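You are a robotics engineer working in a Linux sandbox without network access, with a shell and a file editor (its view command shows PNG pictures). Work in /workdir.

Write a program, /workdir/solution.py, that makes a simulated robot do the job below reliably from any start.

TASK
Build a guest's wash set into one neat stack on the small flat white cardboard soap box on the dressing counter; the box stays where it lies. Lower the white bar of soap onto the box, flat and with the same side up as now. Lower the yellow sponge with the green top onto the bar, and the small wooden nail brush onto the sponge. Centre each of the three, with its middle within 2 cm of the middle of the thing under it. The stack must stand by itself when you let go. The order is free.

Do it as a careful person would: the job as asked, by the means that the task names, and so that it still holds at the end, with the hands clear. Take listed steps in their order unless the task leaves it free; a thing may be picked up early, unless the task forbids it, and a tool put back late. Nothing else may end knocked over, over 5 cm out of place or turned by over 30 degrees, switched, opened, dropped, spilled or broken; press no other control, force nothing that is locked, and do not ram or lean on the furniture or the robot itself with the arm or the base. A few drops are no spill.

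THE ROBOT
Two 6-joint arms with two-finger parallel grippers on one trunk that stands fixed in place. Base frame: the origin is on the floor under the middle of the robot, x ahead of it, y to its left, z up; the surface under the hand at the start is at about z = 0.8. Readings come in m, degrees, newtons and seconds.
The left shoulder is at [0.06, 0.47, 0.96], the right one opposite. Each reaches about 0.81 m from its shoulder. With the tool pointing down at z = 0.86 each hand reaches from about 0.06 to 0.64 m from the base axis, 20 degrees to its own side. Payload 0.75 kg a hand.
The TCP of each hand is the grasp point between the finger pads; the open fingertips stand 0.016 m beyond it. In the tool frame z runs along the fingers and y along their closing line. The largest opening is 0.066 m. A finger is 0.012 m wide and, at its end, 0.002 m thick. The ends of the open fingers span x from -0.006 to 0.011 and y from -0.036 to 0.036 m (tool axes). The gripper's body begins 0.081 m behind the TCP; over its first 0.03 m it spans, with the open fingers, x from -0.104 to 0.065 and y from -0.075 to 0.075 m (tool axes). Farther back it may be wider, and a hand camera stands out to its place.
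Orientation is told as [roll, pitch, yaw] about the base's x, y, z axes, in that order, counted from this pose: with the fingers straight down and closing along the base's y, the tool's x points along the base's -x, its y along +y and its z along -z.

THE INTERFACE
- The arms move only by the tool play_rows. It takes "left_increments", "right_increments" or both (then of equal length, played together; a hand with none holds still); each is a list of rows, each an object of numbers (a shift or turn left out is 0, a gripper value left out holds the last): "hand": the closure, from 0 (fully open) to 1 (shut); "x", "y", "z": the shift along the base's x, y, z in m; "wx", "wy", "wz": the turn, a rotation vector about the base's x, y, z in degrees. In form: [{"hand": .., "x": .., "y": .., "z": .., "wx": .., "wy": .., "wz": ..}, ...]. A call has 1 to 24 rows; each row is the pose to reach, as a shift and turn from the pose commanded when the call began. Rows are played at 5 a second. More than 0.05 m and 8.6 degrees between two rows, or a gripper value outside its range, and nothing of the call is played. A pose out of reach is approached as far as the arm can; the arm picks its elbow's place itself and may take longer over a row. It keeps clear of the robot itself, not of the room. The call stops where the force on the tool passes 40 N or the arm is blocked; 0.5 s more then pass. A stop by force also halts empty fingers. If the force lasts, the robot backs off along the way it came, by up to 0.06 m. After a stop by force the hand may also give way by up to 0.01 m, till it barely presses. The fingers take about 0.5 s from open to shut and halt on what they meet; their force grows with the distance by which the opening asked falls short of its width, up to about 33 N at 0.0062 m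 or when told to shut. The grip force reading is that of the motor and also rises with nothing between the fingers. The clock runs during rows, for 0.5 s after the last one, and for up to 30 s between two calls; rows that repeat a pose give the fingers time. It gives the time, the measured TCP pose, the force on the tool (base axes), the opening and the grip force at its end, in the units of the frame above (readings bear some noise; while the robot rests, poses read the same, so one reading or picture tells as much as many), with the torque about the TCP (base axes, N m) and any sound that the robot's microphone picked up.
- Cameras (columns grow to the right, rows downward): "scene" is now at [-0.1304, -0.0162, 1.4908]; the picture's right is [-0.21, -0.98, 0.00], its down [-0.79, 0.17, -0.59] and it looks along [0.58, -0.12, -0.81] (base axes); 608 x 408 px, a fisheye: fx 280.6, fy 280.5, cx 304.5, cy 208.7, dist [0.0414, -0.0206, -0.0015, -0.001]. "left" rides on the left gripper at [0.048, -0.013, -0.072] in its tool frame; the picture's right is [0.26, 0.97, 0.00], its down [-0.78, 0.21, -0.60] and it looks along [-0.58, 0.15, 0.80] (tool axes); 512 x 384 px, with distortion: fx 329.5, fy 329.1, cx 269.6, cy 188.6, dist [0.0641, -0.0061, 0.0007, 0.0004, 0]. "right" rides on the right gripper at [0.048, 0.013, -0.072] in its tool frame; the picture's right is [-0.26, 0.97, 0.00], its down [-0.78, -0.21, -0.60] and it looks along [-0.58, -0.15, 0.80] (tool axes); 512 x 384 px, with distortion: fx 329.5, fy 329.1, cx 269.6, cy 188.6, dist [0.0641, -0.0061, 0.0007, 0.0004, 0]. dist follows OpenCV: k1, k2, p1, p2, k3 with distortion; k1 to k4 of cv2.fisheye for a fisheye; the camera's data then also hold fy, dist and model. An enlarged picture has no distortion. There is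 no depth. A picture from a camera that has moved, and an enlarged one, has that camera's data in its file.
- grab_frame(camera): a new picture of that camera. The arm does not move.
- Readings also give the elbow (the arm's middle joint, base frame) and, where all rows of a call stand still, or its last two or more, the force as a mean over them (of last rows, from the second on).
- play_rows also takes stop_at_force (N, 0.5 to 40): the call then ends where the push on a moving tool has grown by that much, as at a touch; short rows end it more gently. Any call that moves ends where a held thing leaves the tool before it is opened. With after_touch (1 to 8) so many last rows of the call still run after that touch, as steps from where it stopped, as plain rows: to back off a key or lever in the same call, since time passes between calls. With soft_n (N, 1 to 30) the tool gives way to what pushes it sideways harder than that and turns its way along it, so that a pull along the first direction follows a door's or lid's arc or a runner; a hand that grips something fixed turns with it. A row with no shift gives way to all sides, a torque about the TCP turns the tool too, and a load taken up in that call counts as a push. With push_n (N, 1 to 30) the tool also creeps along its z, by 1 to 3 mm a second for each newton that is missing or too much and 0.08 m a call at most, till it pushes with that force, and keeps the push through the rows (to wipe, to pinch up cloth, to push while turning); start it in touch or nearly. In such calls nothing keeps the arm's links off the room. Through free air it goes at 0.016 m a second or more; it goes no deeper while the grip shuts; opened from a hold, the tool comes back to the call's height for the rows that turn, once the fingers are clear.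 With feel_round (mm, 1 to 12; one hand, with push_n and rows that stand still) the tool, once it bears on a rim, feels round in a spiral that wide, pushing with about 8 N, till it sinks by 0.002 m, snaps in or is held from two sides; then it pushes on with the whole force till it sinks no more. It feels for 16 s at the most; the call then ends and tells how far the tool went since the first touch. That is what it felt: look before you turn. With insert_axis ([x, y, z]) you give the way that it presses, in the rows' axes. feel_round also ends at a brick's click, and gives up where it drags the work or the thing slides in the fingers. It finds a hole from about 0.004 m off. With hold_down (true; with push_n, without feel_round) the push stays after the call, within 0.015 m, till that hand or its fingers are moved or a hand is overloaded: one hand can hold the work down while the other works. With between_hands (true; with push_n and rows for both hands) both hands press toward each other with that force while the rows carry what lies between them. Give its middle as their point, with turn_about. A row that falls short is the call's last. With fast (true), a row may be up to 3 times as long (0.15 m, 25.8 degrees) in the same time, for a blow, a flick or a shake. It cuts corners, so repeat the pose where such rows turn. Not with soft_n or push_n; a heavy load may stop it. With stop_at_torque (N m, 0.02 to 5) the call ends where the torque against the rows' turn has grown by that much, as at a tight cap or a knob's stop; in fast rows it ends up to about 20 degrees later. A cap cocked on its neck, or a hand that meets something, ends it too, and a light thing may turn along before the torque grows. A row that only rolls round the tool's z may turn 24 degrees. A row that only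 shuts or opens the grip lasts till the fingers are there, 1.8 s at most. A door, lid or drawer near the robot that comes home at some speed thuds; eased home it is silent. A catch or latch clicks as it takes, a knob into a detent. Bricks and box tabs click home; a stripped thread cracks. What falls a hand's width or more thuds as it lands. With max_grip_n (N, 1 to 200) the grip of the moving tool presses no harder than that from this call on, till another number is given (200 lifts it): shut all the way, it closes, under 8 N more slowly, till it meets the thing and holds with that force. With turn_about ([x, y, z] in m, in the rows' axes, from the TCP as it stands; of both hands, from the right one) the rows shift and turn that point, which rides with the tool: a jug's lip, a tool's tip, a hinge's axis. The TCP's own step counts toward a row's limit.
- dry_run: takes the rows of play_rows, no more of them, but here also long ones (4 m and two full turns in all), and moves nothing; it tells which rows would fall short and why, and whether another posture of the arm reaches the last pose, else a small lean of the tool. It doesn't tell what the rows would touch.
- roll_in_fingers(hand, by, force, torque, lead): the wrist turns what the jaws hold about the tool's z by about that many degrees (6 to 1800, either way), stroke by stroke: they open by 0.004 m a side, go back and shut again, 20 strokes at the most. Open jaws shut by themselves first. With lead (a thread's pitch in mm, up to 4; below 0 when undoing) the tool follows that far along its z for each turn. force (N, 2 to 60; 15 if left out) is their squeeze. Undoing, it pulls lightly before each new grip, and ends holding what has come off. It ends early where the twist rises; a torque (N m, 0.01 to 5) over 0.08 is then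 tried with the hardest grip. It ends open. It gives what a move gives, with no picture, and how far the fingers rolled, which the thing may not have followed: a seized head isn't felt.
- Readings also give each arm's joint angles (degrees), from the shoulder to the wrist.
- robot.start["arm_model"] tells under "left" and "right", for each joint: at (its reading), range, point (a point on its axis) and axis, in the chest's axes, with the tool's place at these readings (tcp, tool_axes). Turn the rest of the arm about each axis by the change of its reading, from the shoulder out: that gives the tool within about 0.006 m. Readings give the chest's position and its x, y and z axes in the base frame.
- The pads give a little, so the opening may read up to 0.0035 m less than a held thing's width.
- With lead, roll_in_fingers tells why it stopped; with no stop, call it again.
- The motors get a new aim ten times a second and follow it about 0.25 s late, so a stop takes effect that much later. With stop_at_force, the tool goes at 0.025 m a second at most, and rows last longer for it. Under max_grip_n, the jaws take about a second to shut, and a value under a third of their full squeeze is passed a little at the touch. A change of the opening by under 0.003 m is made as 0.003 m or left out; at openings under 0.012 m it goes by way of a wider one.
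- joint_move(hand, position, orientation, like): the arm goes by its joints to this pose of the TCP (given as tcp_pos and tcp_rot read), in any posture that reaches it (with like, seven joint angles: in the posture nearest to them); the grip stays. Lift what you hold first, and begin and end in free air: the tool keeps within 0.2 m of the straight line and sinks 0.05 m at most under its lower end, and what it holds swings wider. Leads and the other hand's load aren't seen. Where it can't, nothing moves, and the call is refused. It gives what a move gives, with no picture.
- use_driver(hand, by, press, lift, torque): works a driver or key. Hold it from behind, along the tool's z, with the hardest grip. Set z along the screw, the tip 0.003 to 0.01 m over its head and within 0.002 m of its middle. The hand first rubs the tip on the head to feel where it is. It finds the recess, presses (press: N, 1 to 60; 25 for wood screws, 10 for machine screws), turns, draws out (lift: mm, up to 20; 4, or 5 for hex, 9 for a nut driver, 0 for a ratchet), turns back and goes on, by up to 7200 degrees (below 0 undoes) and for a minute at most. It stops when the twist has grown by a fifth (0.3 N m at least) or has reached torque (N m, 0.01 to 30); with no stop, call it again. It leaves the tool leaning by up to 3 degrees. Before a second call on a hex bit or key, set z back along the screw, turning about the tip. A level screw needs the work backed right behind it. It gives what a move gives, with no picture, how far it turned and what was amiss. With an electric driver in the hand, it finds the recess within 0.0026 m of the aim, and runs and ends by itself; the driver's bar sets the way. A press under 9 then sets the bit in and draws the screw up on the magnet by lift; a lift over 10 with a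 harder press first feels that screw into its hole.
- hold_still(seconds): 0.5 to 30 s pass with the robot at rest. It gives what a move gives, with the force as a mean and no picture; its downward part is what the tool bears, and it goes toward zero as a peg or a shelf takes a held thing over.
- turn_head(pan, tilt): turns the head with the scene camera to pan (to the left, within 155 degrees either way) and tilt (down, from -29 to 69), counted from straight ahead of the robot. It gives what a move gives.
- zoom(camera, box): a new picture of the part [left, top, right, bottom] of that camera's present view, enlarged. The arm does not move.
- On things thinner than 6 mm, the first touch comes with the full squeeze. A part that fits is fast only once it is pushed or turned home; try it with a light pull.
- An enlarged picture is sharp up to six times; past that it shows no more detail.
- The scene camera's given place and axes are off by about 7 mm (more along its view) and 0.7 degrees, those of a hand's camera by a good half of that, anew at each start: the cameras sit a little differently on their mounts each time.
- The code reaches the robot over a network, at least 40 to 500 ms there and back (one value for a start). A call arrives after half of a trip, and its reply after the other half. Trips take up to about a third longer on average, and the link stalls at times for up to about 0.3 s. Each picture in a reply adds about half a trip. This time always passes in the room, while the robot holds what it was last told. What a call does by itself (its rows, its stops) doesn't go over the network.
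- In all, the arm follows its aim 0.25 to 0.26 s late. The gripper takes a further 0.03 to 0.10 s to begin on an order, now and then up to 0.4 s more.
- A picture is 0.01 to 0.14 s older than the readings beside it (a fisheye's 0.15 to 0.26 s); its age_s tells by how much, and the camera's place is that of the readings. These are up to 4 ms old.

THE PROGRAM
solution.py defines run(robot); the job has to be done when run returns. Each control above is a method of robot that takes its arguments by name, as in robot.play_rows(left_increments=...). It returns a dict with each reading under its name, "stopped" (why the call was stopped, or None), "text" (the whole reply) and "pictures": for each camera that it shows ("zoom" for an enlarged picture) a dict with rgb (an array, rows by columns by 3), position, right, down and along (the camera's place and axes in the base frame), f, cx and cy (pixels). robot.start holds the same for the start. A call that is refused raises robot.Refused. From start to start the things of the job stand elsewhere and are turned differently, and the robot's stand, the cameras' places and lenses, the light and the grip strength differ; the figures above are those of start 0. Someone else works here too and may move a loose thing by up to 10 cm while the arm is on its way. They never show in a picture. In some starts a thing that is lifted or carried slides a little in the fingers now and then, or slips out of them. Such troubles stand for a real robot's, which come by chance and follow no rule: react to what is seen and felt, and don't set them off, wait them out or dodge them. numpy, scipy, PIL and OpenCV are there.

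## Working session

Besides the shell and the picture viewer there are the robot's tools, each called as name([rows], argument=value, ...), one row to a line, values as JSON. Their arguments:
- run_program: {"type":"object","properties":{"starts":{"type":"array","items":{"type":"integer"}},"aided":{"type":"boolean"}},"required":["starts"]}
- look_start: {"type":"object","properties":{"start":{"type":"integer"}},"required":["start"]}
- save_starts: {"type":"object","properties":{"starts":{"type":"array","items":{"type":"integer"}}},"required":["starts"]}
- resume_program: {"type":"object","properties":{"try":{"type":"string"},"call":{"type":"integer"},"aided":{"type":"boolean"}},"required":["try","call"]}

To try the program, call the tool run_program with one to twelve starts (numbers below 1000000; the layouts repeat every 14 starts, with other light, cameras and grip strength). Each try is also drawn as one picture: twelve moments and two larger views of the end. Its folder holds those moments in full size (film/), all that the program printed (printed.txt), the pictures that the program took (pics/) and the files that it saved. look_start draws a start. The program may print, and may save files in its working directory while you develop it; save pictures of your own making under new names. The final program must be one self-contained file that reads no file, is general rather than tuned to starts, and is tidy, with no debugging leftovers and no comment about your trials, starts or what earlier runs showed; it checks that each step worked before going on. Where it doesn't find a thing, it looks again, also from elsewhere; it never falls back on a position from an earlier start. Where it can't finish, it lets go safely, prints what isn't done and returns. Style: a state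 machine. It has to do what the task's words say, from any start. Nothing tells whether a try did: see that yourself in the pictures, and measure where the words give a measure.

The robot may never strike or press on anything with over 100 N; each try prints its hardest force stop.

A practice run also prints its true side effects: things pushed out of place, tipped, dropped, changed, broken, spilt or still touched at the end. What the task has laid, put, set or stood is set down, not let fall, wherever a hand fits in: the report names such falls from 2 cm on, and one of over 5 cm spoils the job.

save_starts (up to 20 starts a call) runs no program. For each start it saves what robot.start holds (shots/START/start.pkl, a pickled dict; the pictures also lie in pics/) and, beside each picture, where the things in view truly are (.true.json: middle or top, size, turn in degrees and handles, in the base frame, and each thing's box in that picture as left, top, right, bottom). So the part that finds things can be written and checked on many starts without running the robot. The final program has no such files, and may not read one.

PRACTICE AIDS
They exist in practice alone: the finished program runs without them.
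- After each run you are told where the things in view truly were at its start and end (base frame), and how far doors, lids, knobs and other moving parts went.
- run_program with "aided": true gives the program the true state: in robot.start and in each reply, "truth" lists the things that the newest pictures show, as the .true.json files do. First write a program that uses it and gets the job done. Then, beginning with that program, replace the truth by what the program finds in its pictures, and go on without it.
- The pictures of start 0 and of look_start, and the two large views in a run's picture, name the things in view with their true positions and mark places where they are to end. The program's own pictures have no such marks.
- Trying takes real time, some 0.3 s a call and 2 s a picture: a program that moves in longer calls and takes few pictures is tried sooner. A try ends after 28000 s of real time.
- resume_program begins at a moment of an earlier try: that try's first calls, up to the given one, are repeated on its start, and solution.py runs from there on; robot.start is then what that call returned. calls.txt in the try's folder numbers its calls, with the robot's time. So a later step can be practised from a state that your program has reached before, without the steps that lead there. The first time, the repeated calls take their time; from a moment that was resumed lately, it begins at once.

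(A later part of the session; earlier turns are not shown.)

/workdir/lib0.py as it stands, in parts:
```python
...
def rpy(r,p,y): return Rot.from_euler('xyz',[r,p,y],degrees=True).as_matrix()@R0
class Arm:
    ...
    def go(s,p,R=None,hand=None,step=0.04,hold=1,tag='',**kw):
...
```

run_program(starts=[0])

```text
start 0: the program ran to its end; ended at 25 s after 17 calls; force stops 0; side effects: none; picture: runs/002_start0/film.png
truly, at the start (base frame, m): bar of soap middle [0.478, 0.004, 0.815], turned 0.0 degrees; soap box middle [0.483, 0.173, 0.817], turned -104.0 degrees; sponge middle [0.364, 0.212, 0.816]; nail brush middle [0.344, 0.008, 0.817], turned 0.0 degrees; silver bangle middle [0.585, -0.135, 0.806], turned -90.0 degrees; powder brush middle [0.65, 0.39, 0.873], turned -90.0 degrees; dryer switch middle [0.652, 0.171, 0.847], slid to -0.0 (shut 0.0, open 0.014); gold ring middle [0.62, -0.02, 0.807], turned -90.0 degrees; trinket dish middle [0.62, -0.02, 0.809], turned -90.0 degrees; wide counter drawer middle [0.491, -0.19, 0.685], slid to 0.0 (shut 0.0, open 0.41); top middle drawer middle [0.492, 0.28, 0.667], slid to 0.0 (shut 0.0, open 0.41)
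truly, at the end (base frame, m): bar of soap middle [0.478, 0.004, 0.815], turned 0.0 degrees; soap box middle [0.483, 0.173, 0.817], turned -104.0 degrees; sponge middle [0.364, 0.212, 0.816]; nail brush middle [0.344, 0.008, 0.817], turned 0.0 degrees; powder brush middle [0.65, 0.39, 0.873], turned -90.0 degrees
truly, parts that move: dryer switch slides from 0 (shut) to 14 (open) mm: -0 at the start, -0 to -0 on the way, -0 at the end; wide counter drawer slides from 0 (shut) to 410 (open) mm: 0 at the start, 0 to 0 on the way, 0 at the end; top middle drawer slides from 0 (shut) to 410 (open) mm: 0 at the start, 0 to 0 on the way, 0 at the end
38, 1.261]
right_tcp_pos: [0.283, -0.0648, 1.0442]
right_tcp_rot: [-0.6, 0.3, 0.1]
right_ft_force: [-2.0, -3.0, -4.0]
right_moment: [0.34, -0.07, 0.01]
right_gripper_width: 0.0659
right_grip_force: 0.0
right_joint angles: [61.2, 21.7, 0.0, 63.2, 0.0, 95.9, 61.1]
right_elbow: [0.14, -0.3248, 1.217]
chest position: [0.0, 0.0001, 0.96]
chest axes: [[1.0, 0.0, 0.0], [0.0, 1.0, 0.0], [0.0, 0.0, 1.0]]
head pan, tilt: [5.0, 48.0]
[]
 left t 3.0 cmd [0.3  0.42 1.08] err mm [ 4.7 -0.8  0.3] rot err [-0.1  0.3 -0.2] F [12.9, -4.4, 4.9] w 0.0659 None []
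clock: 3.0
left_tcp_pos: [0.3047, 0.4192, 1.0803]
left_tcp_rot: [-0.1, 0.3, -0.2]
left_ft_force: [12.9, -4.4, 4.9]
left_moment: [0.03, -0.44, 0.07]
left_gripper_width: 0.0659
left_grip_force: 0.3
left_joint angles: [11.6, -20.4, 0.0, 106.9, 0.2, 93.8, 11.4]
left_elbow: [0.012, 0.4799, 1.2619]
right_tcp_pos: [0.283, -0.0648, 1.0443]
right_tcp_rot: [-0.6, 0.3, 0.1]
right_ft_force: [-1.9, -4.0, -2.5]
right_moment: [0.27, -0.07, 0.0]
right_gripper_width: 0.0659
right_grip_force: 0.1
right_joint angles: [61.2, 21.7, 0.0, 63.1, 0.0, 95.9, 61.1]
right_elbow: [0.14, -0.3248, 1.217]
left joints allow a turn about the tool's z of: [180.0, -160.0]
chest position: [0.0, 0.0001, 0.96]
chest axes: [[1.0, 0.0, 0.0], [0.0, 1.0, 0.0], [0.0, 0.0, 1.0]]
head pan, tilt: [5.0, 48.0]
 right t 5.6 cmd [ 0.3  -0.42  1.08] err mm [5.9 0.6 6. ] rot err [ 0.7  0.5 -0.1] F [12.1, 3.4, 5.6] w 0.0659 None []
taken
2.44 times; it has an f, cx and cy of its own
{'position': array([-0.1231,  0.0073,  1.4988]), 'right': array([ 0.0875, -0.9962,  0.    ]), 'down': array([-0.7401, -0.065 , -0.6694]), 'along': array([ 0.6668,  0.0585, -0.7429]), 'f': 685.5, 'cx': 302.3, 'cy': 300.1, 'age_s': 0.17, 'rgb': (608, 608, 3)}
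 right t 10.0 cmd [ 0.25 -0.1   1.12] err mm [ 0.7 -0.2  6.4] rot err [ 0.5 -0.3  0. ] F [-8.7, -17.0, -13.0] w 0.0659 None []
 right t 12.3 cmd [ 0.25 -0.1   1.12] err mm [0.2 4.4 2.8] rot err [ 1.1 -0.8 -1.1] F [-21.1, -18.7, -18.7] w 0.0659 None []
 right t 14.1 cmd [ 0.25 -0.1   1.12] err mm [0.4 4.6 2.9] rot err [ 1.1 -0.9 -1.2] F [-17.2, -16.2, -15.2] w 0.0 None []
 right t 18.2 cmd [ 0.25 -0.1   1.12] err mm [-1.5 -1.8  3.8] rot err [-1.2 -0.5 -0.3] F [-1.9, -14.3, -9.4] w 0.0659 None []
 right t 21.3 cmd [ 0.25 -0.1   1.12] err mm [-1.1  3.3  0.6] rot err [ 0.1 -0.2  0.4] F [0.2, 11.0, 7.5] w 0.0659 None []
 right t 24.9 cmd [ 0.25 -0.1   1.12] err mm [-1.5 -0.3  2.9] rot err [-0.4  1.6  0.4] F [-2.6, -11.6, -7.6] w 0.0659 None []
```

```bash
cd /workdir; ls runs/002_start0 runs/002_start0/pics; cat runs/002_start0/calls.txt | cut -c1-200 | head -5; python3 -c "
import cv2,numpy as np,pickle
o=pickle.load(open('runs/002_start0/out.pkl','rb'))
ims=[o[k]['pictures']['zoom']['rgb'][...,::-1] for k in ['zoom','g0','g1','g2','g3','g4']]
ims=[(255*(i/255)**0.55).astype('u1') for i in ims]
cv2.imwrite('v/a.png',np.vstack([np.hstack(ims[:3]),np.hstack(ims[3:])]))
"
```

```text
runs/002_start0:
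calls.txt
film
film.png
out.pkl
pics
printed.txt
solution.py

runs/002_start0/pics:
000_left.json
000_left.png
000_right.json
000_right.png
000_scene.json
000_scene.png
005_scene.json
005_scene.png
006_zoom.json
006_zoom.png
009_zoom.json
009_zoom.png
012_zoom.json
012_zoom.png
014_zoom.json
014_zoom.png
017_zoom.json
017_zoom.png
021_zoom.json
021_zoom.png
1 1.2 s turn_head
2 3.0 s play_rows
3 5.6 s play_rows
4 5.7 s grab_frame
5 5.8 s zoom
```

View /workdir/v/a.png

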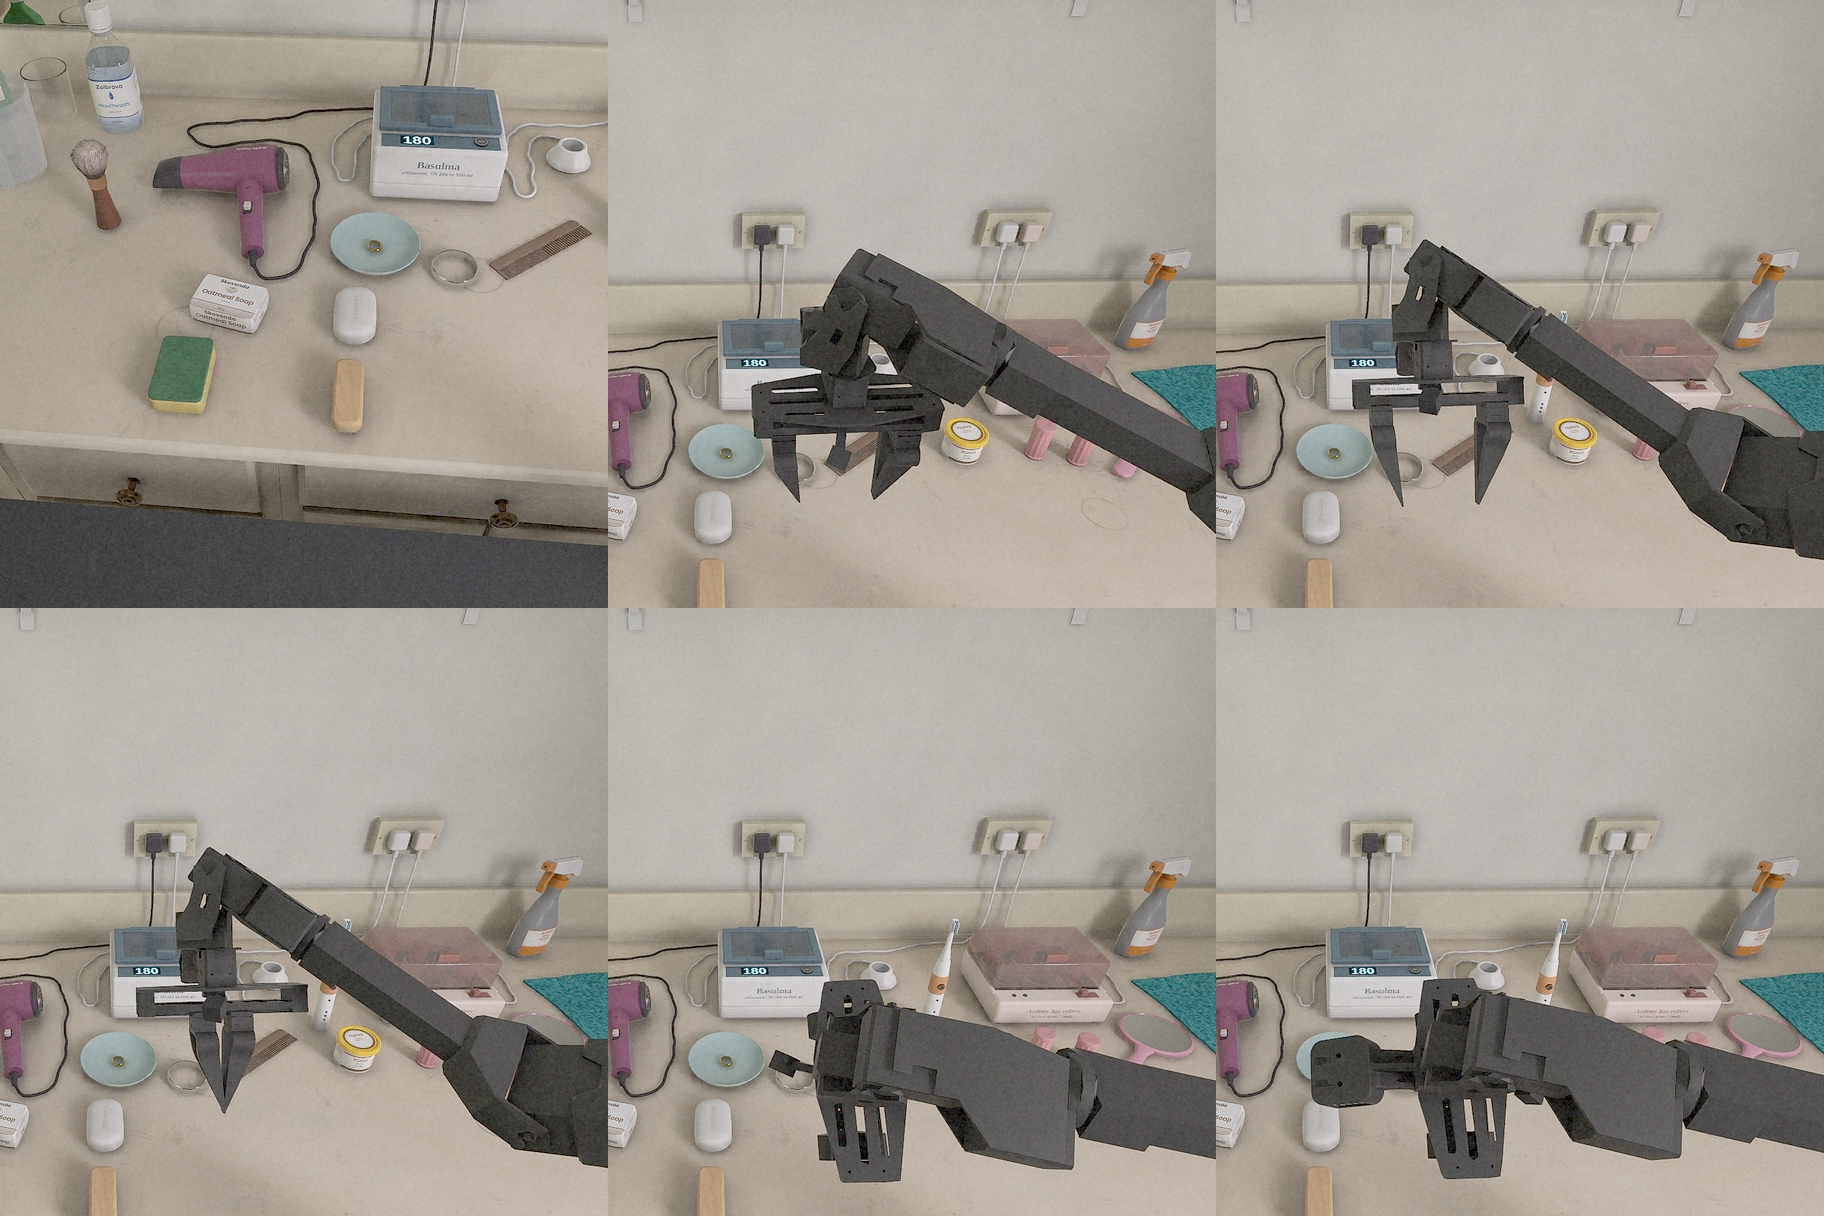

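```bash
cd /workdir; cat > exp2.py <<'EOF'
def run(robot):
    L=Arm(robot,'left'); Rr=Arm(robot,'right')
    out={}
    robot.turn_head(pan=0,tilt=45)
    L.go([0.30,0.42,1.08],rpy(0,0,0))
    for i,(R,h) in enumerate([(rpy(0,45,0),0),(rpy(-45,0,-90),0)]):
        Rr.go([0.25,-0.05,1.08],R,hand=h,hold=3)
        out['g%d'%i]=(Rr.last,robot.zoom(camera='scene',box=[275,130,375,230]))
    Rr.go([0.30,-0.10,1.05],rpy(0,0,0))
    for h in (0,0.15,0.3,0.45,0.6,1,0):
        Rr.go(Rr.p,hand=h,hold=4); out['f%.2f'%h]=(Rr.last,robot.grab_frame(camera='right'))
    for z in (1.0,0.94,0.90,0.88,0.865):
        Rr.go([0.344,0.008,z],rpy(0,0,0),hold=2); out['brush%.3f'%z]=(Rr.last,robot.grab_frame(camera='right'))
    p=np.array([0.344,0.008,0.88])
    for d in ([0,0,0],[0,.002,0],[0,.004,0],[0,.006,0],[0,.008,0],[0,.006,0],[0,.004,0],[0,.002,0],[0,0,0],[0,-.002,0],[0,-.004,0],[.003,-.004,0],[.006,-.004,0],[.009,-.004,0],[.006,-.004,0],[.003,-.004,0],[0,-.004,0],[0,-.004,-.003],[0,-.004,-.006],[0,-.004,-.009]):
        Rr.go(p+d,hold=1,tag='fine')
    print(robot.hold_still(seconds=2)['text'])
    Rr.go([0.344,0.008,0.95])
    for z in (0.96,0.92,0.89,0.87):
        Rr.go([0.478-(z-0.82)*0.58,0.004,z],rpy(0,-35,0),hold=2); out['soap%.3f'%z]=(Rr.last,robot.grab_frame(camera='right'))
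    out['z1']=(Rr.last,robot.zoom(camera='scene',box=[235,150,355,270]))
    Rr.go([0.4,0,1.0]); Rr.go([0.30,-0.42,1.08],rpy(0,0,0))
    L.go([0.364,0.212,1.0])
    for z in (0.94,0.90,0.88,0.865):
        L.go([0.364,0.212,z],rpy(0,0,0),hold=2); out['sponge%.3f'%z]=(L.last,robot.grab_frame(camera='left'))
    L.go([0.364,0.212,1.0])
    for z in (0.96,0.92,0.89):
        L.go([0.483,0.173,z],rpy(0,0,-104),hold=2); out['box%.3f'%z]=(L.last,robot.grab_frame(camera='left'))
    out['z2']=(L.last,robot.zoom(camera='scene',box=[195,150,315,270]))
    pickle.dump(out,open('out.pkl','wb'))
EOF
cat lib0.py exp2.py > solution.py
```

```text
(no output)
```

run_program(starts=[0])

```text
start 0: the program ran to its end; ended at 76 s after 81 calls; force stops 3, the hardest at 40 N; side effects: none; picture: runs/003_start0/film.png
truly, at the start (base frame, m): bar of soap middle [0.478, 0.004, 0.815], turned 0.0 degrees; soap box middle [0.483, 0.173, 0.817], turned -104.0 degrees; sponge middle [0.364, 0.212, 0.816]; nail brush middle [0.344, 0.008, 0.817], turned 0.0 degrees; silver bangle middle [0.585, -0.135, 0.806], turned -90.0 degrees; powder brush middle [0.65, 0.39, 0.873], turned -90.0 degrees; dryer switch middle [0.652, 0.171, 0.847], slid to -0.0 (shut 0.0, open 0.014); gold ring middle [0.62, -0.02, 0.807], turned -90.0 degrees; trinket dish middle [0.62, -0.02, 0.809], turned -90.0 degrees; wide counter drawer middle [0.491, -0.19, 0.685], slid to 0.0 (shut 0.0, open 0.41); top middle drawer middle [0.492, 0.28, 0.667], slid to 0.0 (shut 0.0, open 0.41)
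truly, at the end (base frame, m): bar of soap middle [0.478, 0.004, 0.815], turned 0.0 degrees; soap box middle [0.483, 0.173, 0.817], turned -104.0 degrees; sponge middle [0.364, 0.212, 0.816]; nail brush middle [0.344, 0.008, 0.817], turned 0.0 degrees; gold ring middle [0.62, -0.02, 0.807], turned -90.0 degrees; trinket dish middle [0.62, -0.02, 0.809], turned -90.0 degrees; top middle drawer middle [0.492, 0.28, 0.667], slid to 0.0 (shut 0.0, open 0.41); plum hair dryer middle [0.687, 0.227, 0.833], turned -90.0 degrees; powder brush middle [0.65, 0.39, 0.873], turned -90.0 degrees; silver bangle middle [0.585, -0.135, 0.806], turned -90.0 degrees; plum hair dryer cord middle [0.867, 0.093, 0.82]; wide counter drawer middle [0.491, -0.19, 0.685], slid to 0.0 (shut 0.0, open 0.41); jewelry cleaner middle [0.819, -0.11, 0.85], turned -90.0 degrees; jewelry cleaner lid middle [0.833, -0.11, 0.907], turned to -0.0 degrees (shut 0.0, open 104.0)
truly, parts that move: dryer switch slides from 0 (shut) to 14 (open) mm: -0 at the start, -0 to -0 on the way, -0 at the end; wide counter drawer slides from 0 (shut) to 410 (open) mm: 0 at the start, 0 to 0 on the way, 0 at the end; top middle drawer slides from 0 (shut) to 410 (open) mm: 0 at the start, 0 to 0 on the way, 0 at the end; cleaner start key slides from 0 (shut) to 2 (open) mm: -0 at the start, -0 to -0 on the way, -0 at the end; second middle drawer slides from 0 (shut) to 410 (open) mm: 0 at the start, 0 to 0 on the way, 0 at the end; jewelry cleaner lid turns from 0 (shut) to 104 (open) degrees: -0 at the start, -0 to -0 on the way, -0 at the end
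, 1.262]
right_tcp_pos: [0.2591, -0.0505, 0.9426]
right_tcp_rot: [-7.8, 35.4, -15.8]
right_ft_force: [11.8, 13.5, 0.4]
right_mean force: [11.91, 15.11, 1.04]
right_moment: [-0.17, 0.27, 0.07]
right_gripper_width: 0.0659
right_grip_force: 0.2
right_joint angles: [52.6, 36.9, 0.0, 64.6, 29.4, 99.8, 65.4]
right_elbow: [0.1979, -0.2892, 1.164]
chest position: [0.0, 0.0001, 0.96]
chest axes: [[1.0, 0.0, 0.0], [0.0, 1.0, 0.0], [0.0, 0.0, 1.0]]
head pan, tilt: [0.0, 45.0]
stops so far: 3, the hardest at 40 N
 right t 50.4 cmd [0.344 0.008 0.95 ] err mm [-83.  -53.6  73.4] rot err [ -2.4  35.8 -12.7] F [-9.1, -12.8, -9.2] w 0.0659 None []
 right t 52.4 cmd [0.3968 0.004  0.96  ] err mm [-83.4 -51.2  67.4] rot err [  4.   36.1 -11.4] F [15.7, 23.1, 7.7] w 0.0659 None []
 right t 53.9 cmd [0.42  0.004 0.92 ] err mm [-87.6 -51.6  87.1] rot err [  5.9  35.  -10.6] F [1.8, 4.3, 7.3] w 0.0659 None []
 right t 55.1 cmd [0.4374 0.004  0.89  ] err mm [-88.6 -51.   85.6] rot err [  5.8  35.  -10.6] F [2.4, 3.6, 7.5] w 0.0659 None []
 right t 56.4 cmd [0.449 0.004 0.87 ] err mm [-88.2 -51.8  85.2] rot err [  5.7  35.1 -10.6] F [2.6, 4.8, 6.4] w 0.0659 None []
 right t 58.3 cmd [0.4 0.  1. ] err mm [-83.8 -47.8  66.7] rot err [  3.9  36.1 -11.2] F [-1.8, -5.0, -8.9] w 0.0659 None []
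 right t 60.7 cmd [ 0.3  -0.42  1.08] err mm [-55.8  49.7  65.1] rot err [ -0.1  27.2 -12.1] F [12.0, 5.8, 7.6] w 0.0659 None []
 left t 62.6 cmd [0.364 0.212 1.   ] err mm [-1.7  5.4  0.9] rot err [ 0.6  0.9 -0.1] F [-10.8, 10.9, -3.1] w 0.0659 None []
 left t 64.0 cmd [0.364 0.212 0.94 ] err mm [1.8 2.  4.5] rot err [ 0.1  0.2 -0.1] F [1.4, -1.1, 6.9] w 0.0659 None []
 left t 65.3 cmd [0.364 0.212 0.9  ] err mm [3.3 1.3 4.1] rot err [ 0.   0.2 -0.1] F [2.0, -1.2, 6.8] w 0.0659 None []
 left t 66.5 cmd [0.364 0.212 0.88 ] err mm [4.1 0.4 3.6] rot err [ 0.   0.2 -0.1] F [2.3, -2.0, 6.2] w 0.0659 None []
 left t 67.8 cmd [0.364 0.212 0.865] err mm [4.2 0.2 4. ] rot err [ 0.   0.2 -0.1] F [2.3, -1.2, 6.4] w 0.0659 None []
 left t 69.5 cmd [0.364 0.212 1.   ] err mm [  2.4  -2.1 -14. ] rot err [ 1.6  2.  -0.1] F [-0.6, 0.5, -9.6] w 0.0659 None []
 left t 73.0 cmd [0.483 0.173 0.96 ] err mm [ 0.7 -1.4 -1.9] rot err [0.7 1.1 0. ] F [-22.0, 13.6, -7.1] w 0.0659 None []
 left t 74.3 cmd [0.483 0.173 0.92 ] err mm [ 2.5 -1.7  1.2] rot err [0.5 0.7 0. ] F [3.4, -3.1, 6.3] w 0.0659 None []
 left t 75.6 cmd [0.483 0.173 0.89 ] err mm [ 3.6 -2.4  3.2] rot err [0.5 0.7 0. ] F [3.0, -3.3, 6.7] w 0.0659 None []
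```

```bash
cd /workdir; head -40 runs/003_start0/printed.txt | cut -c1-330
```

```text
 left t 3.0 cmd [0.3  0.42 1.08] err mm [ 4.5 -0.9  0.6] rot err [-0.2  0.4 -0.1] F [12.8, -4.3, 4.8] w 0.0659 None []
 right t 5.1 cmd [ 0.25 -0.05  1.08] err mm [ 1.1  3.7 -1. ] rot err [ 0.8 -1.9 -2.4] F [0.0, 0.1, -1.0] w 0.0659 stopped in row 8 (right hand): the force on the tool passed its limit at 40 N (the readings are from after the stop); the commanded pose is now the measured one []
 right t 6.8 cmd [ 0.25 -0.05  1.08] err mm [0.7 7.6 3.4] rot err [45.7 -4.9 44.9] F [8.8, 12.2, 6.2] w 0.0659 stopped in row 5 (right hand): the force on the tool passed its limit at 40 N (the readings are from after the stop); the commanded pose is now the measured one []
 right t 8.0 cmd [ 0.3  -0.1   1.05] err mm [-39.5  54.4  24.7] rot err [ -2.7  35.7 -12.5] F [-6.8, -3.9, -9.8] w 0.0659 None []
 right t 9.6 cmd [ 0.3  -0.1   1.05] err mm [-39.6  54.4  24.6] rot err [ -2.8  35.6 -12.5] F [-7.6, -5.5, -11.6] w 0.0659 None []
 right t 11.5 cmd [ 0.3  -0.1   1.05] err mm [-39.7  54.5  24.5] rot err [ -2.8  35.7 -12.4] F [2.9, 7.8, -2.6] w 0.0562 None []
 right t 13.3 cmd [ 0.3  -0.1   1.05] err mm [-39.9  54.4  24.5] rot err [ -2.8  35.7 -12.4] F [0.3, 6.7, -3.9] w 0.046 None []
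 right t 15.2 cmd [ 0.3  -0.1   1.05] err mm [-40.   54.4  24.4] rot err [ -2.8  35.7 -12.4] F [0.8, 6.1, -4.2] w 0.0359 None []
 right t 16.9 cmd [ 0.3  -0.1   1.05] err mm [-40.3  54.3  24.8] rot err [ -2.8  35.8 -12.4] F [-15.2, -13.5, -15.7] w 0.0261 None []
 right t 18.8 cmd [ 0.3  -0.1   1.05] err mm [-40.3  54.4  24.8] rot err [ -2.8  35.8 -12.4] F [1.7, 6.7, -2.9] w 0.0 None []
 right t 20.8 cmd [ 0.3  -0.1   1.05] err mm [-40.3  54.3  24.7] rot err [ -2.9  35.9 -12.4] F [-2.1, 3.5, -4.8] w 0.0659 None []
 right t 21.9 cmd [0.344 0.008 1.   ] err mm [-83.3 -50.1  77.7] rot err [ -1.7  35.6 -12.6] F [8.5, 11.8, 6.3] w 0.0659 stopped in row 2 (right hand): the force on the tool passed its limit at 40 N (the readings are from after the stop); the commanded pose is now the measured one []
 right t 23.4 cmd [0.344 0.008 0.94 ] err mm [-83.9 -50.9  66.4] rot err [ -3.2  36.5 -13. ] F [18.4, 24.3, 4.8] w 0.0659 None []
 right t 24.6 cmd [0.344 0.008 0.9  ] err mm [-83.4 -50.4  69.3] rot err [ -2.7  36.1 -12.8] F [14.1, 18.3, 2.5] w 0.0659 None []
 right t 25.9 cmd [0.344 0.008 0.88 ] err mm [-85.  -52.4  68.9] rot err [ -2.7  36.1 -12.8] F [13.5, 19.1, 2.6] w 0.0659 None []
 right t 27.2 cmd [0.344 0.008 0.865] err mm [-85.5 -52.9  72.4] rot err [ -2.4  36.  -12.7] F [12.1, 14.6, 1.7] w 0.0659 None []
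fine right t 28.2 cmd [0.344 0.008 0.88 ] err mm [-85.5 -54.6  65.1] rot err [ -3.1  36.2 -12.7] F [-4.1, -5.0, -7.8] w 0.0659 None []
fine right t 29.2 cmd [0.344 0.01  0.88 ] err mm [-85.  -55.4  67.6] rot err [ -2.9  36.  -12.7] F [0.0, -0.8, -5.5] w 0.0659 None []
fine right t 30.2 cmd [0.344 0.012 0.88 ] err mm [-85.3 -56.4  69.5] rot err [ -2.8  35.9 -12.8] F [-5.3, -7.3, -5.6] w 0.0659 None []
fine right t 31.2 cmd [0.344 0.014 0.88 ] err mm [-84.9 -56.5  72.2] rot err [ -2.4  35.7 -12.7] F [-8.2, -11.6, -6.4] w 0.0659 None []
fine right t 32.1 cmd [0.344 0.016 0.88 ] err mm [-84.4 -56.6  76.6] rot err [ -2.   35.5 -12.6] F [-11.2, -15.2, -6.5] w 0.0659 None []
fine right t 33.1 cmd [0.344 0.014 0.88 ] err mm [-84.5 -54.4  76.8] rot err [ -2.   35.5 -12.6] F [-0.6, -1.0, 0.1] w 0.0659 None []
fine right t 34.1 cmd [0.344 0.012 0.88 ] err mm [-85.  -53.   75.9] rot err [ -2.2  35.6 -12.6] F [9.6, 13.0, 4.2] w 0.0659 None []
fine right t 35.0 cmd [0.344 0.01  0.88 ] err mm [-85.8 -52.3  73.3] rot err [ -2.5  35.9 -12.6] F [8.2, 12.8, 1.0] w 0.0659 None []
fine right t 36.0 cmd [0.344 0.008 0.88 ] err mm [-86.2 -52.   71. ] rot err [ -2.8  36.1 -12.6] F [13.7, 19.3, 1.6] w 0.0659 None []
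fine right t 37.0 cmd [0.344 0.006 0.88 ] err mm [-85.8 -51.   69.9] rot err [ -2.8  36.2 -12.6] F [13.6, 19.6, 1.1] w 0.0659 None []
fine right t 38.0 cmd [0.344 0.004 0.88 ] err mm [-86.7 -52.2  67.5] rot err [ -3.1  36.4 -12.7] F [15.4, 21.1, 0.8] w 0.0659 None []
fine right t 38.9 cmd [0.347 0.004 0.88 ] err mm [-87.6 -53.3  67.3] rot err [ -3.   36.3 -12.7] F [8.7, 12.4, -2.0] w 0.0659 None []
fine right t 39.9 cmd [0.35  0.004 0.88 ] err mm [-88.3 -54.9  68.3] rot err [ -3.   36.3 -12.8] F [-6.3, -5.5, -6.3] w 0.0659 None []
fine right t 40.9 cmd [0.353 0.004 0.88 ] err mm [-88.4 -55.2  71.5] rot err [ -2.7  36.1 -12.8] F [-8.3, -9.0, -5.8] w 0.0659 None []
fine right t 41.8 cmd [0.35  0.004 0.88 ] err mm [-85.4 -55.   71.7] rot err [ -2.6  36.1 -12.8] F [6.0, 7.4, -0.1] w 0.0659 None []
fine right t 42.8 cmd [0.347 0.004 0.88 ] err mm [-84.5 -55.2  68.4] rot err [ -2.8  36.2 -12.9] F [15.4, 18.8, 1.2] w 0.0659 None []
fine right t 43.8 cmd [0.344 0.004 0.88 ] err mm [-83.2 -55.3  67. ] rot err [ -2.9  36.3 -12.9] F [16.7, 20.4, -0.3] w 0.0659 None []
fine right t 44.8 cmd [0.344 0.004 0.877] err mm [-83.3 -54.9  70. ] rot err [ -2.9  36.2 -13. ] F [13.0, 15.1, 0.6] w 0.0659 None []
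fine right t 45.7 cmd [0.344 0.004 0.874] err mm [-84.6 -54.4  70.1] rot err [ -2.8  36.2 -13. ] F [15.0, 18.5, 1.7] w 0.0659 None []
fine right t 46.7 cmd [0.344 0.004 0.871] err mm [-84.7 -54.3  71.6] rot err [ -2.7  36.1 -12.8] F [13.5, 16.7, 1.5] w 0.0659 None []
clock: 49.3
left_tcp_pos: [0.3038, 0.4192, 1.0802]
left_tcp_rot: [-0.1, 0.7, -0.2]
left_ft_force: [0.4, 0.0, -0.1]
```

View /workdir/runs/003_start0/film.png

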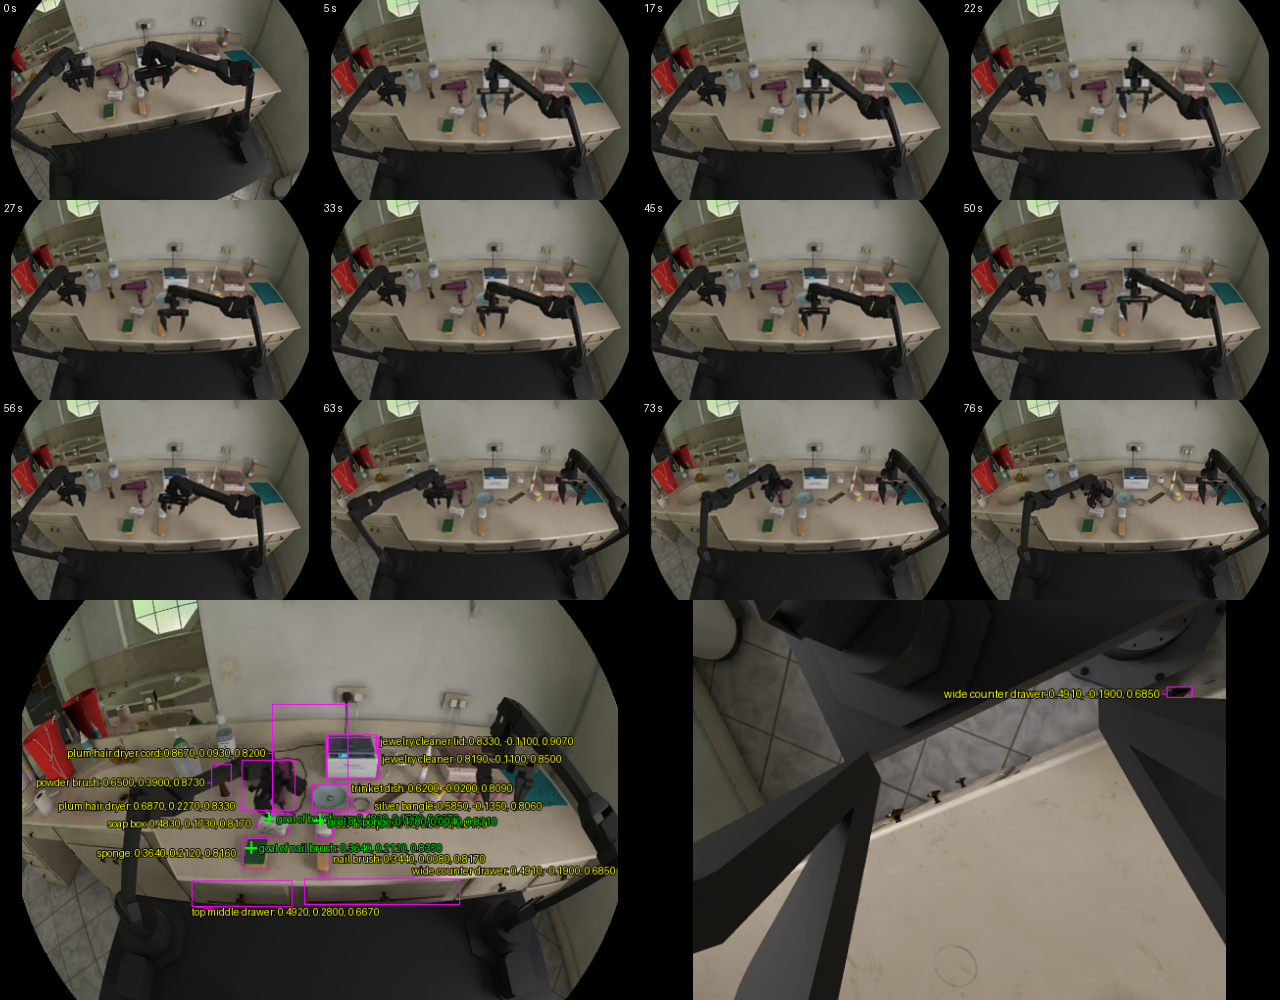

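```bash
cd /workdir; cat > lib0.py <<'EOF'
import numpy as np, pickle, cv2
from scipy.spatial.transform import Rotation as Rot
R0=np.diag([-1.,1,-1])
def rpy(r,p,y): return Rot.from_euler('xyz',[r,p,y],degrees=True).as_matrix()@R0
def ik(side,p,R):
    s=1 if side=='right' else -1
    w=p-0.1997*R[:,2]-np.array([0.06,-0.47*s,0.96])
    a=np.arctan2(w[1],w[0]); r=np.hypot(w[0],w[1]); d=np.linalg.norm(w)
    l1,l2=0.3059,0.3
    e=np.arccos(np.clip((d*d-l1*l1-l2*l2)/(2*l1*l2),-1,1))
    u=np.arctan2(r,w[2])-np.arctan2(l2*np.sin(e),l1+l2*np.cos(e))
    F=Rot.from_euler('ZY',[a,u+e]).as_matrix()
    b=Rot.from_matrix(F.T@R).as_euler('ZYZ')
    off=np.arctan2(.06,.3)
    return np.degrees([s*a,u-off,e+off,s*b[0],b[1],s*b[2]])
class Arm:
    def __init__(s,robot,side):
        s.r=robot; s.side=side; s.last=robot.start; s.log=[]
        s.p,s.R=s.read()
    def read(s,rep=None):
        rep=rep or s.last
        return np.array(rep[s.side+'_tcp_pos']), rpy(*rep[s.side+'_tcp_rot'])
    def go(s,p,R=None,hand=None,step=0.03,hold=1,tag='',**kw):
        p=np.array(p,float); R=s.R if R is None else R
        d=p-s.p; w=Rot.from_matrix(R@s.R.T).as_rotvec(degrees=True)
        n=int(max(1,np.ceil(np.linalg.norm(d)/step),np.ceil(np.linalg.norm(w)/8)))
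        if n+hold>24:
            s.go(s.p+d/2,Rot.from_rotvec(w/2,degrees=True).as_matrix()@s.R,hand,step,0,tag,**kw)
            return s.go(p,R,hand,step,hold,tag,**kw)
        rows=[]
        for k in list(range(1,n+1))+[n]*hold:
            f=k/n; row=dict(zip('x y z wx wy wz'.split(),map(float,np.r_[d*f,w*f])))
            if hand is not None: row['hand']=hand
            rows.append(row)
        rep=s.r.play_rows(**{s.side+'_increments':rows},**kw)
        s.last=rep; s.p=p; s.R=R
        q,Q=s.read()
        print(tag,s.side[0],'cmd',p.round(3),'err',((q-p)*1000).round(1),'jerr',(ik(s.side,q,Q)-ik(s.side,p,R)).round(2),'F',rep[s.side+'_ft_force'],'w',rep[s.side+'_gripper_width'],rep['stopped'] or '')
        s.log.append((tag,p,R,q,Q,rep))
        if rep['stopped']: s.p,s.R=q,Q
        return rep
EOF
python3 -c "
from lib0 import *
s=pickle.load(open('shots/0/start.pkl','rb'))
for k in ('left','right'): print(ik(k,np.array(s[k+'_tcp_pos']),rpy(*s[k+'_tcp_rot'])).round(2),s['arm_model'][k]['at'])
"
cat > exp2.py <<'EOF'
def run(robot):
    np.set_printoptions(suppress=True,linewidth=200)
    L=Arm(robot,'left'); Rr=Arm(robot,'right')
    out={}
    robot.turn_head(pan=0,tilt=45)
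    L.go([0.30,0.42,1.08],rpy(0,0,0))
    for i,(R,h) in enumerate([(rpy(0,45,0),0),(rpy(-45,0,-90),0)]):
        Rr.go([0.17,-0.12,1.06],R,hand=h,hold=3)
        out['g%d'%i]=(Rr.last,robot.zoom(camera='scene',box=[305,170,425,290]))
    Rr.go([0.30,-0.15,1.0],rpy(0,0,0))
    for h in (0,0.15,0.3,0.45,0.6,1,0):
        Rr.go(Rr.p,hand=h,hold=4); out['f%.2f'%h]=(Rr.last,robot.grab_frame(camera='right'))
    for z in (0.96,0.92,0.89,0.865):
        Rr.go([0.344,0.008,z],rpy(0,-15,0),hold=2); out['brush%.3f'%z]=(Rr.last,robot.grab_frame(camera='right'))
    p=np.array([0.344,0.008,0.88])
    for d in [[0,0,0]]+[[x/1000,0,0] for x in (2,4,6,8,10,12,10,8,6,4,2,0,-2,-4)]+[[-.004,0,z/1000] for z in (4,8,12,16,20,16,12,8,4,0,-4,-8)]:
        Rr.go(p+d,hold=1,tag='fine')
    Rr.go(Rr.p,hold=10,tag='wait')
    Rr.go([0.344,0.008,0.95])
    for z in (0.96,0.92,0.89,0.87):
        Rr.go([0.478-(z-0.82)*0.58,0.004,z],rpy(0,-35,0),hold=2); out['soap%.3f'%z]=(Rr.last,robot.grab_frame(camera='right'))
    out['z1']=(Rr.last,robot.zoom(camera='scene',box=[235,150,355,270]))
    Rr.go([0.4,0,1.0]); Rr.go([0.30,-0.42,1.08],rpy(0,0,0))
    L.go([0.364,0.212,1.0])
    for z in (0.94,0.90,0.88,0.865):
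        L.go([0.364,0.212,z],rpy(0,0,0),hold=2); out['sponge%.3f'%z]=(L.last,robot.grab_frame(camera='left'))
    L.go([0.364,0.212,1.0])
    for z in (0.96,0.92,0.89):
        L.go([0.483,0.173,z],rpy(0,0,-104),hold=2); out['box%.3f'%z]=(L.last,robot.grab_frame(camera='left'))
    out['z2']=(L.last,robot.zoom(camera='scene',box=[195,150,315,270]))
    out['log']=(L.log,Rr.log)
    pickle.dump(out,open('out.pkl','wb'))
EOF
cat lib0.py exp2.py > solution.py
```

```text
[ 3.846e+01 -1.590e+00  8.894e+01 -7.000e-02  9.321e+01  3.835e+01] [38.46, -1.5, 0.0, 88.83, -0.03, 93.28, 38.32]
[6.117e+01 2.160e+01 6.323e+01 1.000e-02 9.598e+01 6.107e+01] [61.16, 21.66, 0.0, 63.15, 0.04, 95.97, 61.05]
```

run_program(starts=[0])

```text
start 0: the program ran to its end; ended at 91 s after 86 calls; force stops 0; side effects: none; picture: runs/004_start0/film.png
truly, at the start (base frame, m): bar of soap middle [0.478, 0.004, 0.815], turned 0.0 degrees; soap box middle [0.483, 0.173, 0.817], turned -104.0 degrees; sponge middle [0.364, 0.212, 0.816]; nail brush middle [0.344, 0.008, 0.817], turned 0.0 degrees; silver bangle middle [0.585, -0.135, 0.806], turned -90.0 degrees; powder brush middle [0.65, 0.39, 0.873], turned -90.0 degrees; dryer switch middle [0.652, 0.171, 0.847], slid to -0.0 (shut 0.0, open 0.014); gold ring middle [0.62, -0.02, 0.807], turned -90.0 degrees; trinket dish middle [0.62, -0.02, 0.809], turned -90.0 degrees; wide counter drawer middle [0.491, -0.19, 0.685], slid to 0.0 (shut 0.0, open 0.41); top middle drawer middle [0.492, 0.28, 0.667], slid to 0.0 (shut 0.0, open 0.41)
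truly, at the end (base frame, m): bar of soap middle [0.455, 0.072, 0.815], turned 0.0 degrees; soap box middle [0.483, 0.173, 0.817], turned -104.0 degrees; sponge middle [0.364, 0.212, 0.816]; nail brush middle [0.344, 0.008, 0.817], turned 0.0 degrees; gold ring middle [0.62, -0.02, 0.807], turned -90.0 degrees; trinket dish middle [0.62, -0.02, 0.809], turned -90.0 degrees; top middle drawer middle [0.492, 0.28, 0.667], slid to 0.0 (shut 0.0, open 0.41); plum hair dryer middle [0.687, 0.227, 0.833], turned -90.0 degrees; powder brush middle [0.65, 0.39, 0.873], turned -90.0 degrees; silver bangle middle [0.585, -0.135, 0.806], turned -90.0 degrees; lid middle [0.625, -0.425, 0.848], turned -80.0 degrees; plum hair dryer cord middle [0.867, 0.093, 0.82]; wide counter drawer middle [0.491, -0.19, 0.685], slid to 0.0 (shut 0.0, open 0.41); body butter jar middle [0.625, -0.425, 0.825], turned -80.0 degrees; toothbrush head middle [0.714, -0.395, 0.992], turned -90.0 degrees; pink hair roller middle [0.62, -0.55, 0.834], turned -90.0 degrees
truly, parts that move: dryer switch slides from 0 (shut) to 14 (open) mm: -0 at the start, -0 to -0 on the way, -0 at the end; wide counter drawer slides from 0 (shut) to 410 (open) mm: 0 at the start, 0 to 0 on the way, 0 at the end; top middle drawer slides from 0 (shut) to 410 (open) mm: 0 at the start, 0 to 0 on the way, 0 at the end; cleaner start key slides from 0 (shut) to 2 (open) mm: -0 at the start, -0 to -0 on the way, -0 at the end; jewelry cleaner lid turns from 0 (shut) to 104 (open) degrees: -0 at the start, -0 to -0 on the way, -0 at the end; second middle drawer slides from 0 (shut) to 410 (open) mm: 0 at the start, 0 to 0 on the way, 0 at the end
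0.07  0.29  0.89  0.1  -0.55 -0.22] F [6.8, 14.3, 1.3] w 0.0659 
fine r cmd [0.34  0.008 0.88 ] err [-1.5 -1.7 -4.6] jerr [ 0.01  0.03  0.8   0.13 -0.49 -0.14] F [6.5, 13.0, 1.8] w 0.0659 
fine r cmd [0.34  0.008 0.876] err [-1.6 -2.2 -3.2] jerr [ 0.   -0.27  1.1   0.08 -0.64 -0.22] F [6.0, 12.8, 2.5] w 0.0659 
fine r cmd [0.34  0.008 0.872] err [-1.1 -1.4  0.1] jerr [-0.02 -0.49  0.86  0.13 -0.49 -0.27] F [4.8, 10.1, 2.8] w 0.0659 
wait r cmd [0.34  0.008 0.872] err [-1.8 -2.  -0.5] jerr [ 0.04 -0.56  1.12  0.07 -0.56 -0.15] F [4.4, 6.5, 2.6] w 0.0659 
 r cmd [0.344 0.008 0.95 ] err [ -4.   -1.3 -19.9] jerr [ 0.32  1.4   1.19 -0.02 -0.53  0.12] F [-1.6, -2.3, -8.2] w 0.0659 
 r cmd [0.397 0.004 0.96 ] err [ -0.3  -0.3 -18.7] jerr [-0.12  1.66  0.27  0.39 -0.36 -0.5 ] F [12.5, 25.6, 0.3] w 0.0659 
 r cmd [0.42  0.004 0.92 ] err [-2.2 -0.2  5. ] jerr [ 0.02 -1.27  1.34  0.29 -1.02 -0.24] F [1.2, 2.3, 5.0] w 0.0659 
 r cmd [0.437 0.004 0.89 ] err [-2.2 -4.4  0.4] jerr [-0.16 -1.35  2.33  0.15 -1.14 -0.22] F [-10.1, -17.4, 1.2] w 0.0659 
 r cmd [0.449 0.004 0.87 ] err [-3.9 -5.5 -1.1] jerr [-0.09 -1.59  3.08  0.02 -1.41 -0.  ] F [-11.8, -19.5, 2.3] w 0.0659 
 r cmd [0.4 0.  1. ] err [ -0.6  -4.7 -21.3] jerr [-0.22  0.48  2.88 -0.01 -1.4   0.21] F [-1.4, -1.9, -8.6] w 0.0659 
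 r cmd [ 0.3  -0.42  1.08] err [2.  0.9 5.2] jerr [-0.6   0.69 -1.56  0.88  1.21 -0.53] F [5.6, 1.8, -2.4] w 0.0659 
 l cmd [0.364 0.212 1.   ] err [-2.2  4.3  1.7] jerr [-0.3  -0.84  0.79  0.07  0.12 -0.41] F [-11.2, 10.9, -3.9] w 0.0659 
 l cmd [0.364 0.212 0.94 ] err [-0.8 -0.1  6.4] jerr [ 0.08 -1.07  0.2   0.01 -0.06 -0.02] F [2.3, -0.6, 6.6] w 0.0659 
 l cmd [0.364 0.212 0.9  ] err [-0.9 -0.1  6.3] jerr [ 0.1  -1.09  0.27 -0.01  0.04 -0.  ] F [3.4, -0.9, 6.3] w 0.0659 
 l cmd [0.364 0.212 0.88 ] err [-2.4  0.4  4.7] jerr [ 0.19 -1.22  0.83 -0.01 -0.39  0.19] F [2.2, -1.2, 6.4] w 0.0659 
 l cmd [0.364 0.212 0.865] err [-2.   0.1  5. ] jerr [ 0.18 -1.19  0.74 -0.01 -0.33  0.08] F [2.2, -1.9, 7.8] w 0.0659 
 l cmd [0.364 0.212 1.   ] err [ -1.4   1.4 -13.1] jerr [-0.03  1.1   1.07  0.01 -0.6  -0.04] F [-0.9, 0.7, -9.6] w 0.0659 
 l cmd [0.483 0.173 0.96 ] err [-2.7 -0.1 -2.2] jerr [-0.16  0.79 -0.94  0.89  1.62 -0.2 ] F [-20.9, 14.3, -6.1] w 0.0659 
 l cmd [0.483 0.173 0.92 ] err [-1.5  0.3  4.5] jerr [-0.28  0.27 -1.33  0.9   2.01 -0.41] F [4.2, -4.2, 5.6] w 0.0659 
 l cmd [0.483 0.173 0.89 ] err [-1.2  0.2  6.1] jerr [-0.27  0.08 -1.33  0.88  2.1  -0.48] F [3.6, -3.6, 5.7] w 0.0659
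```

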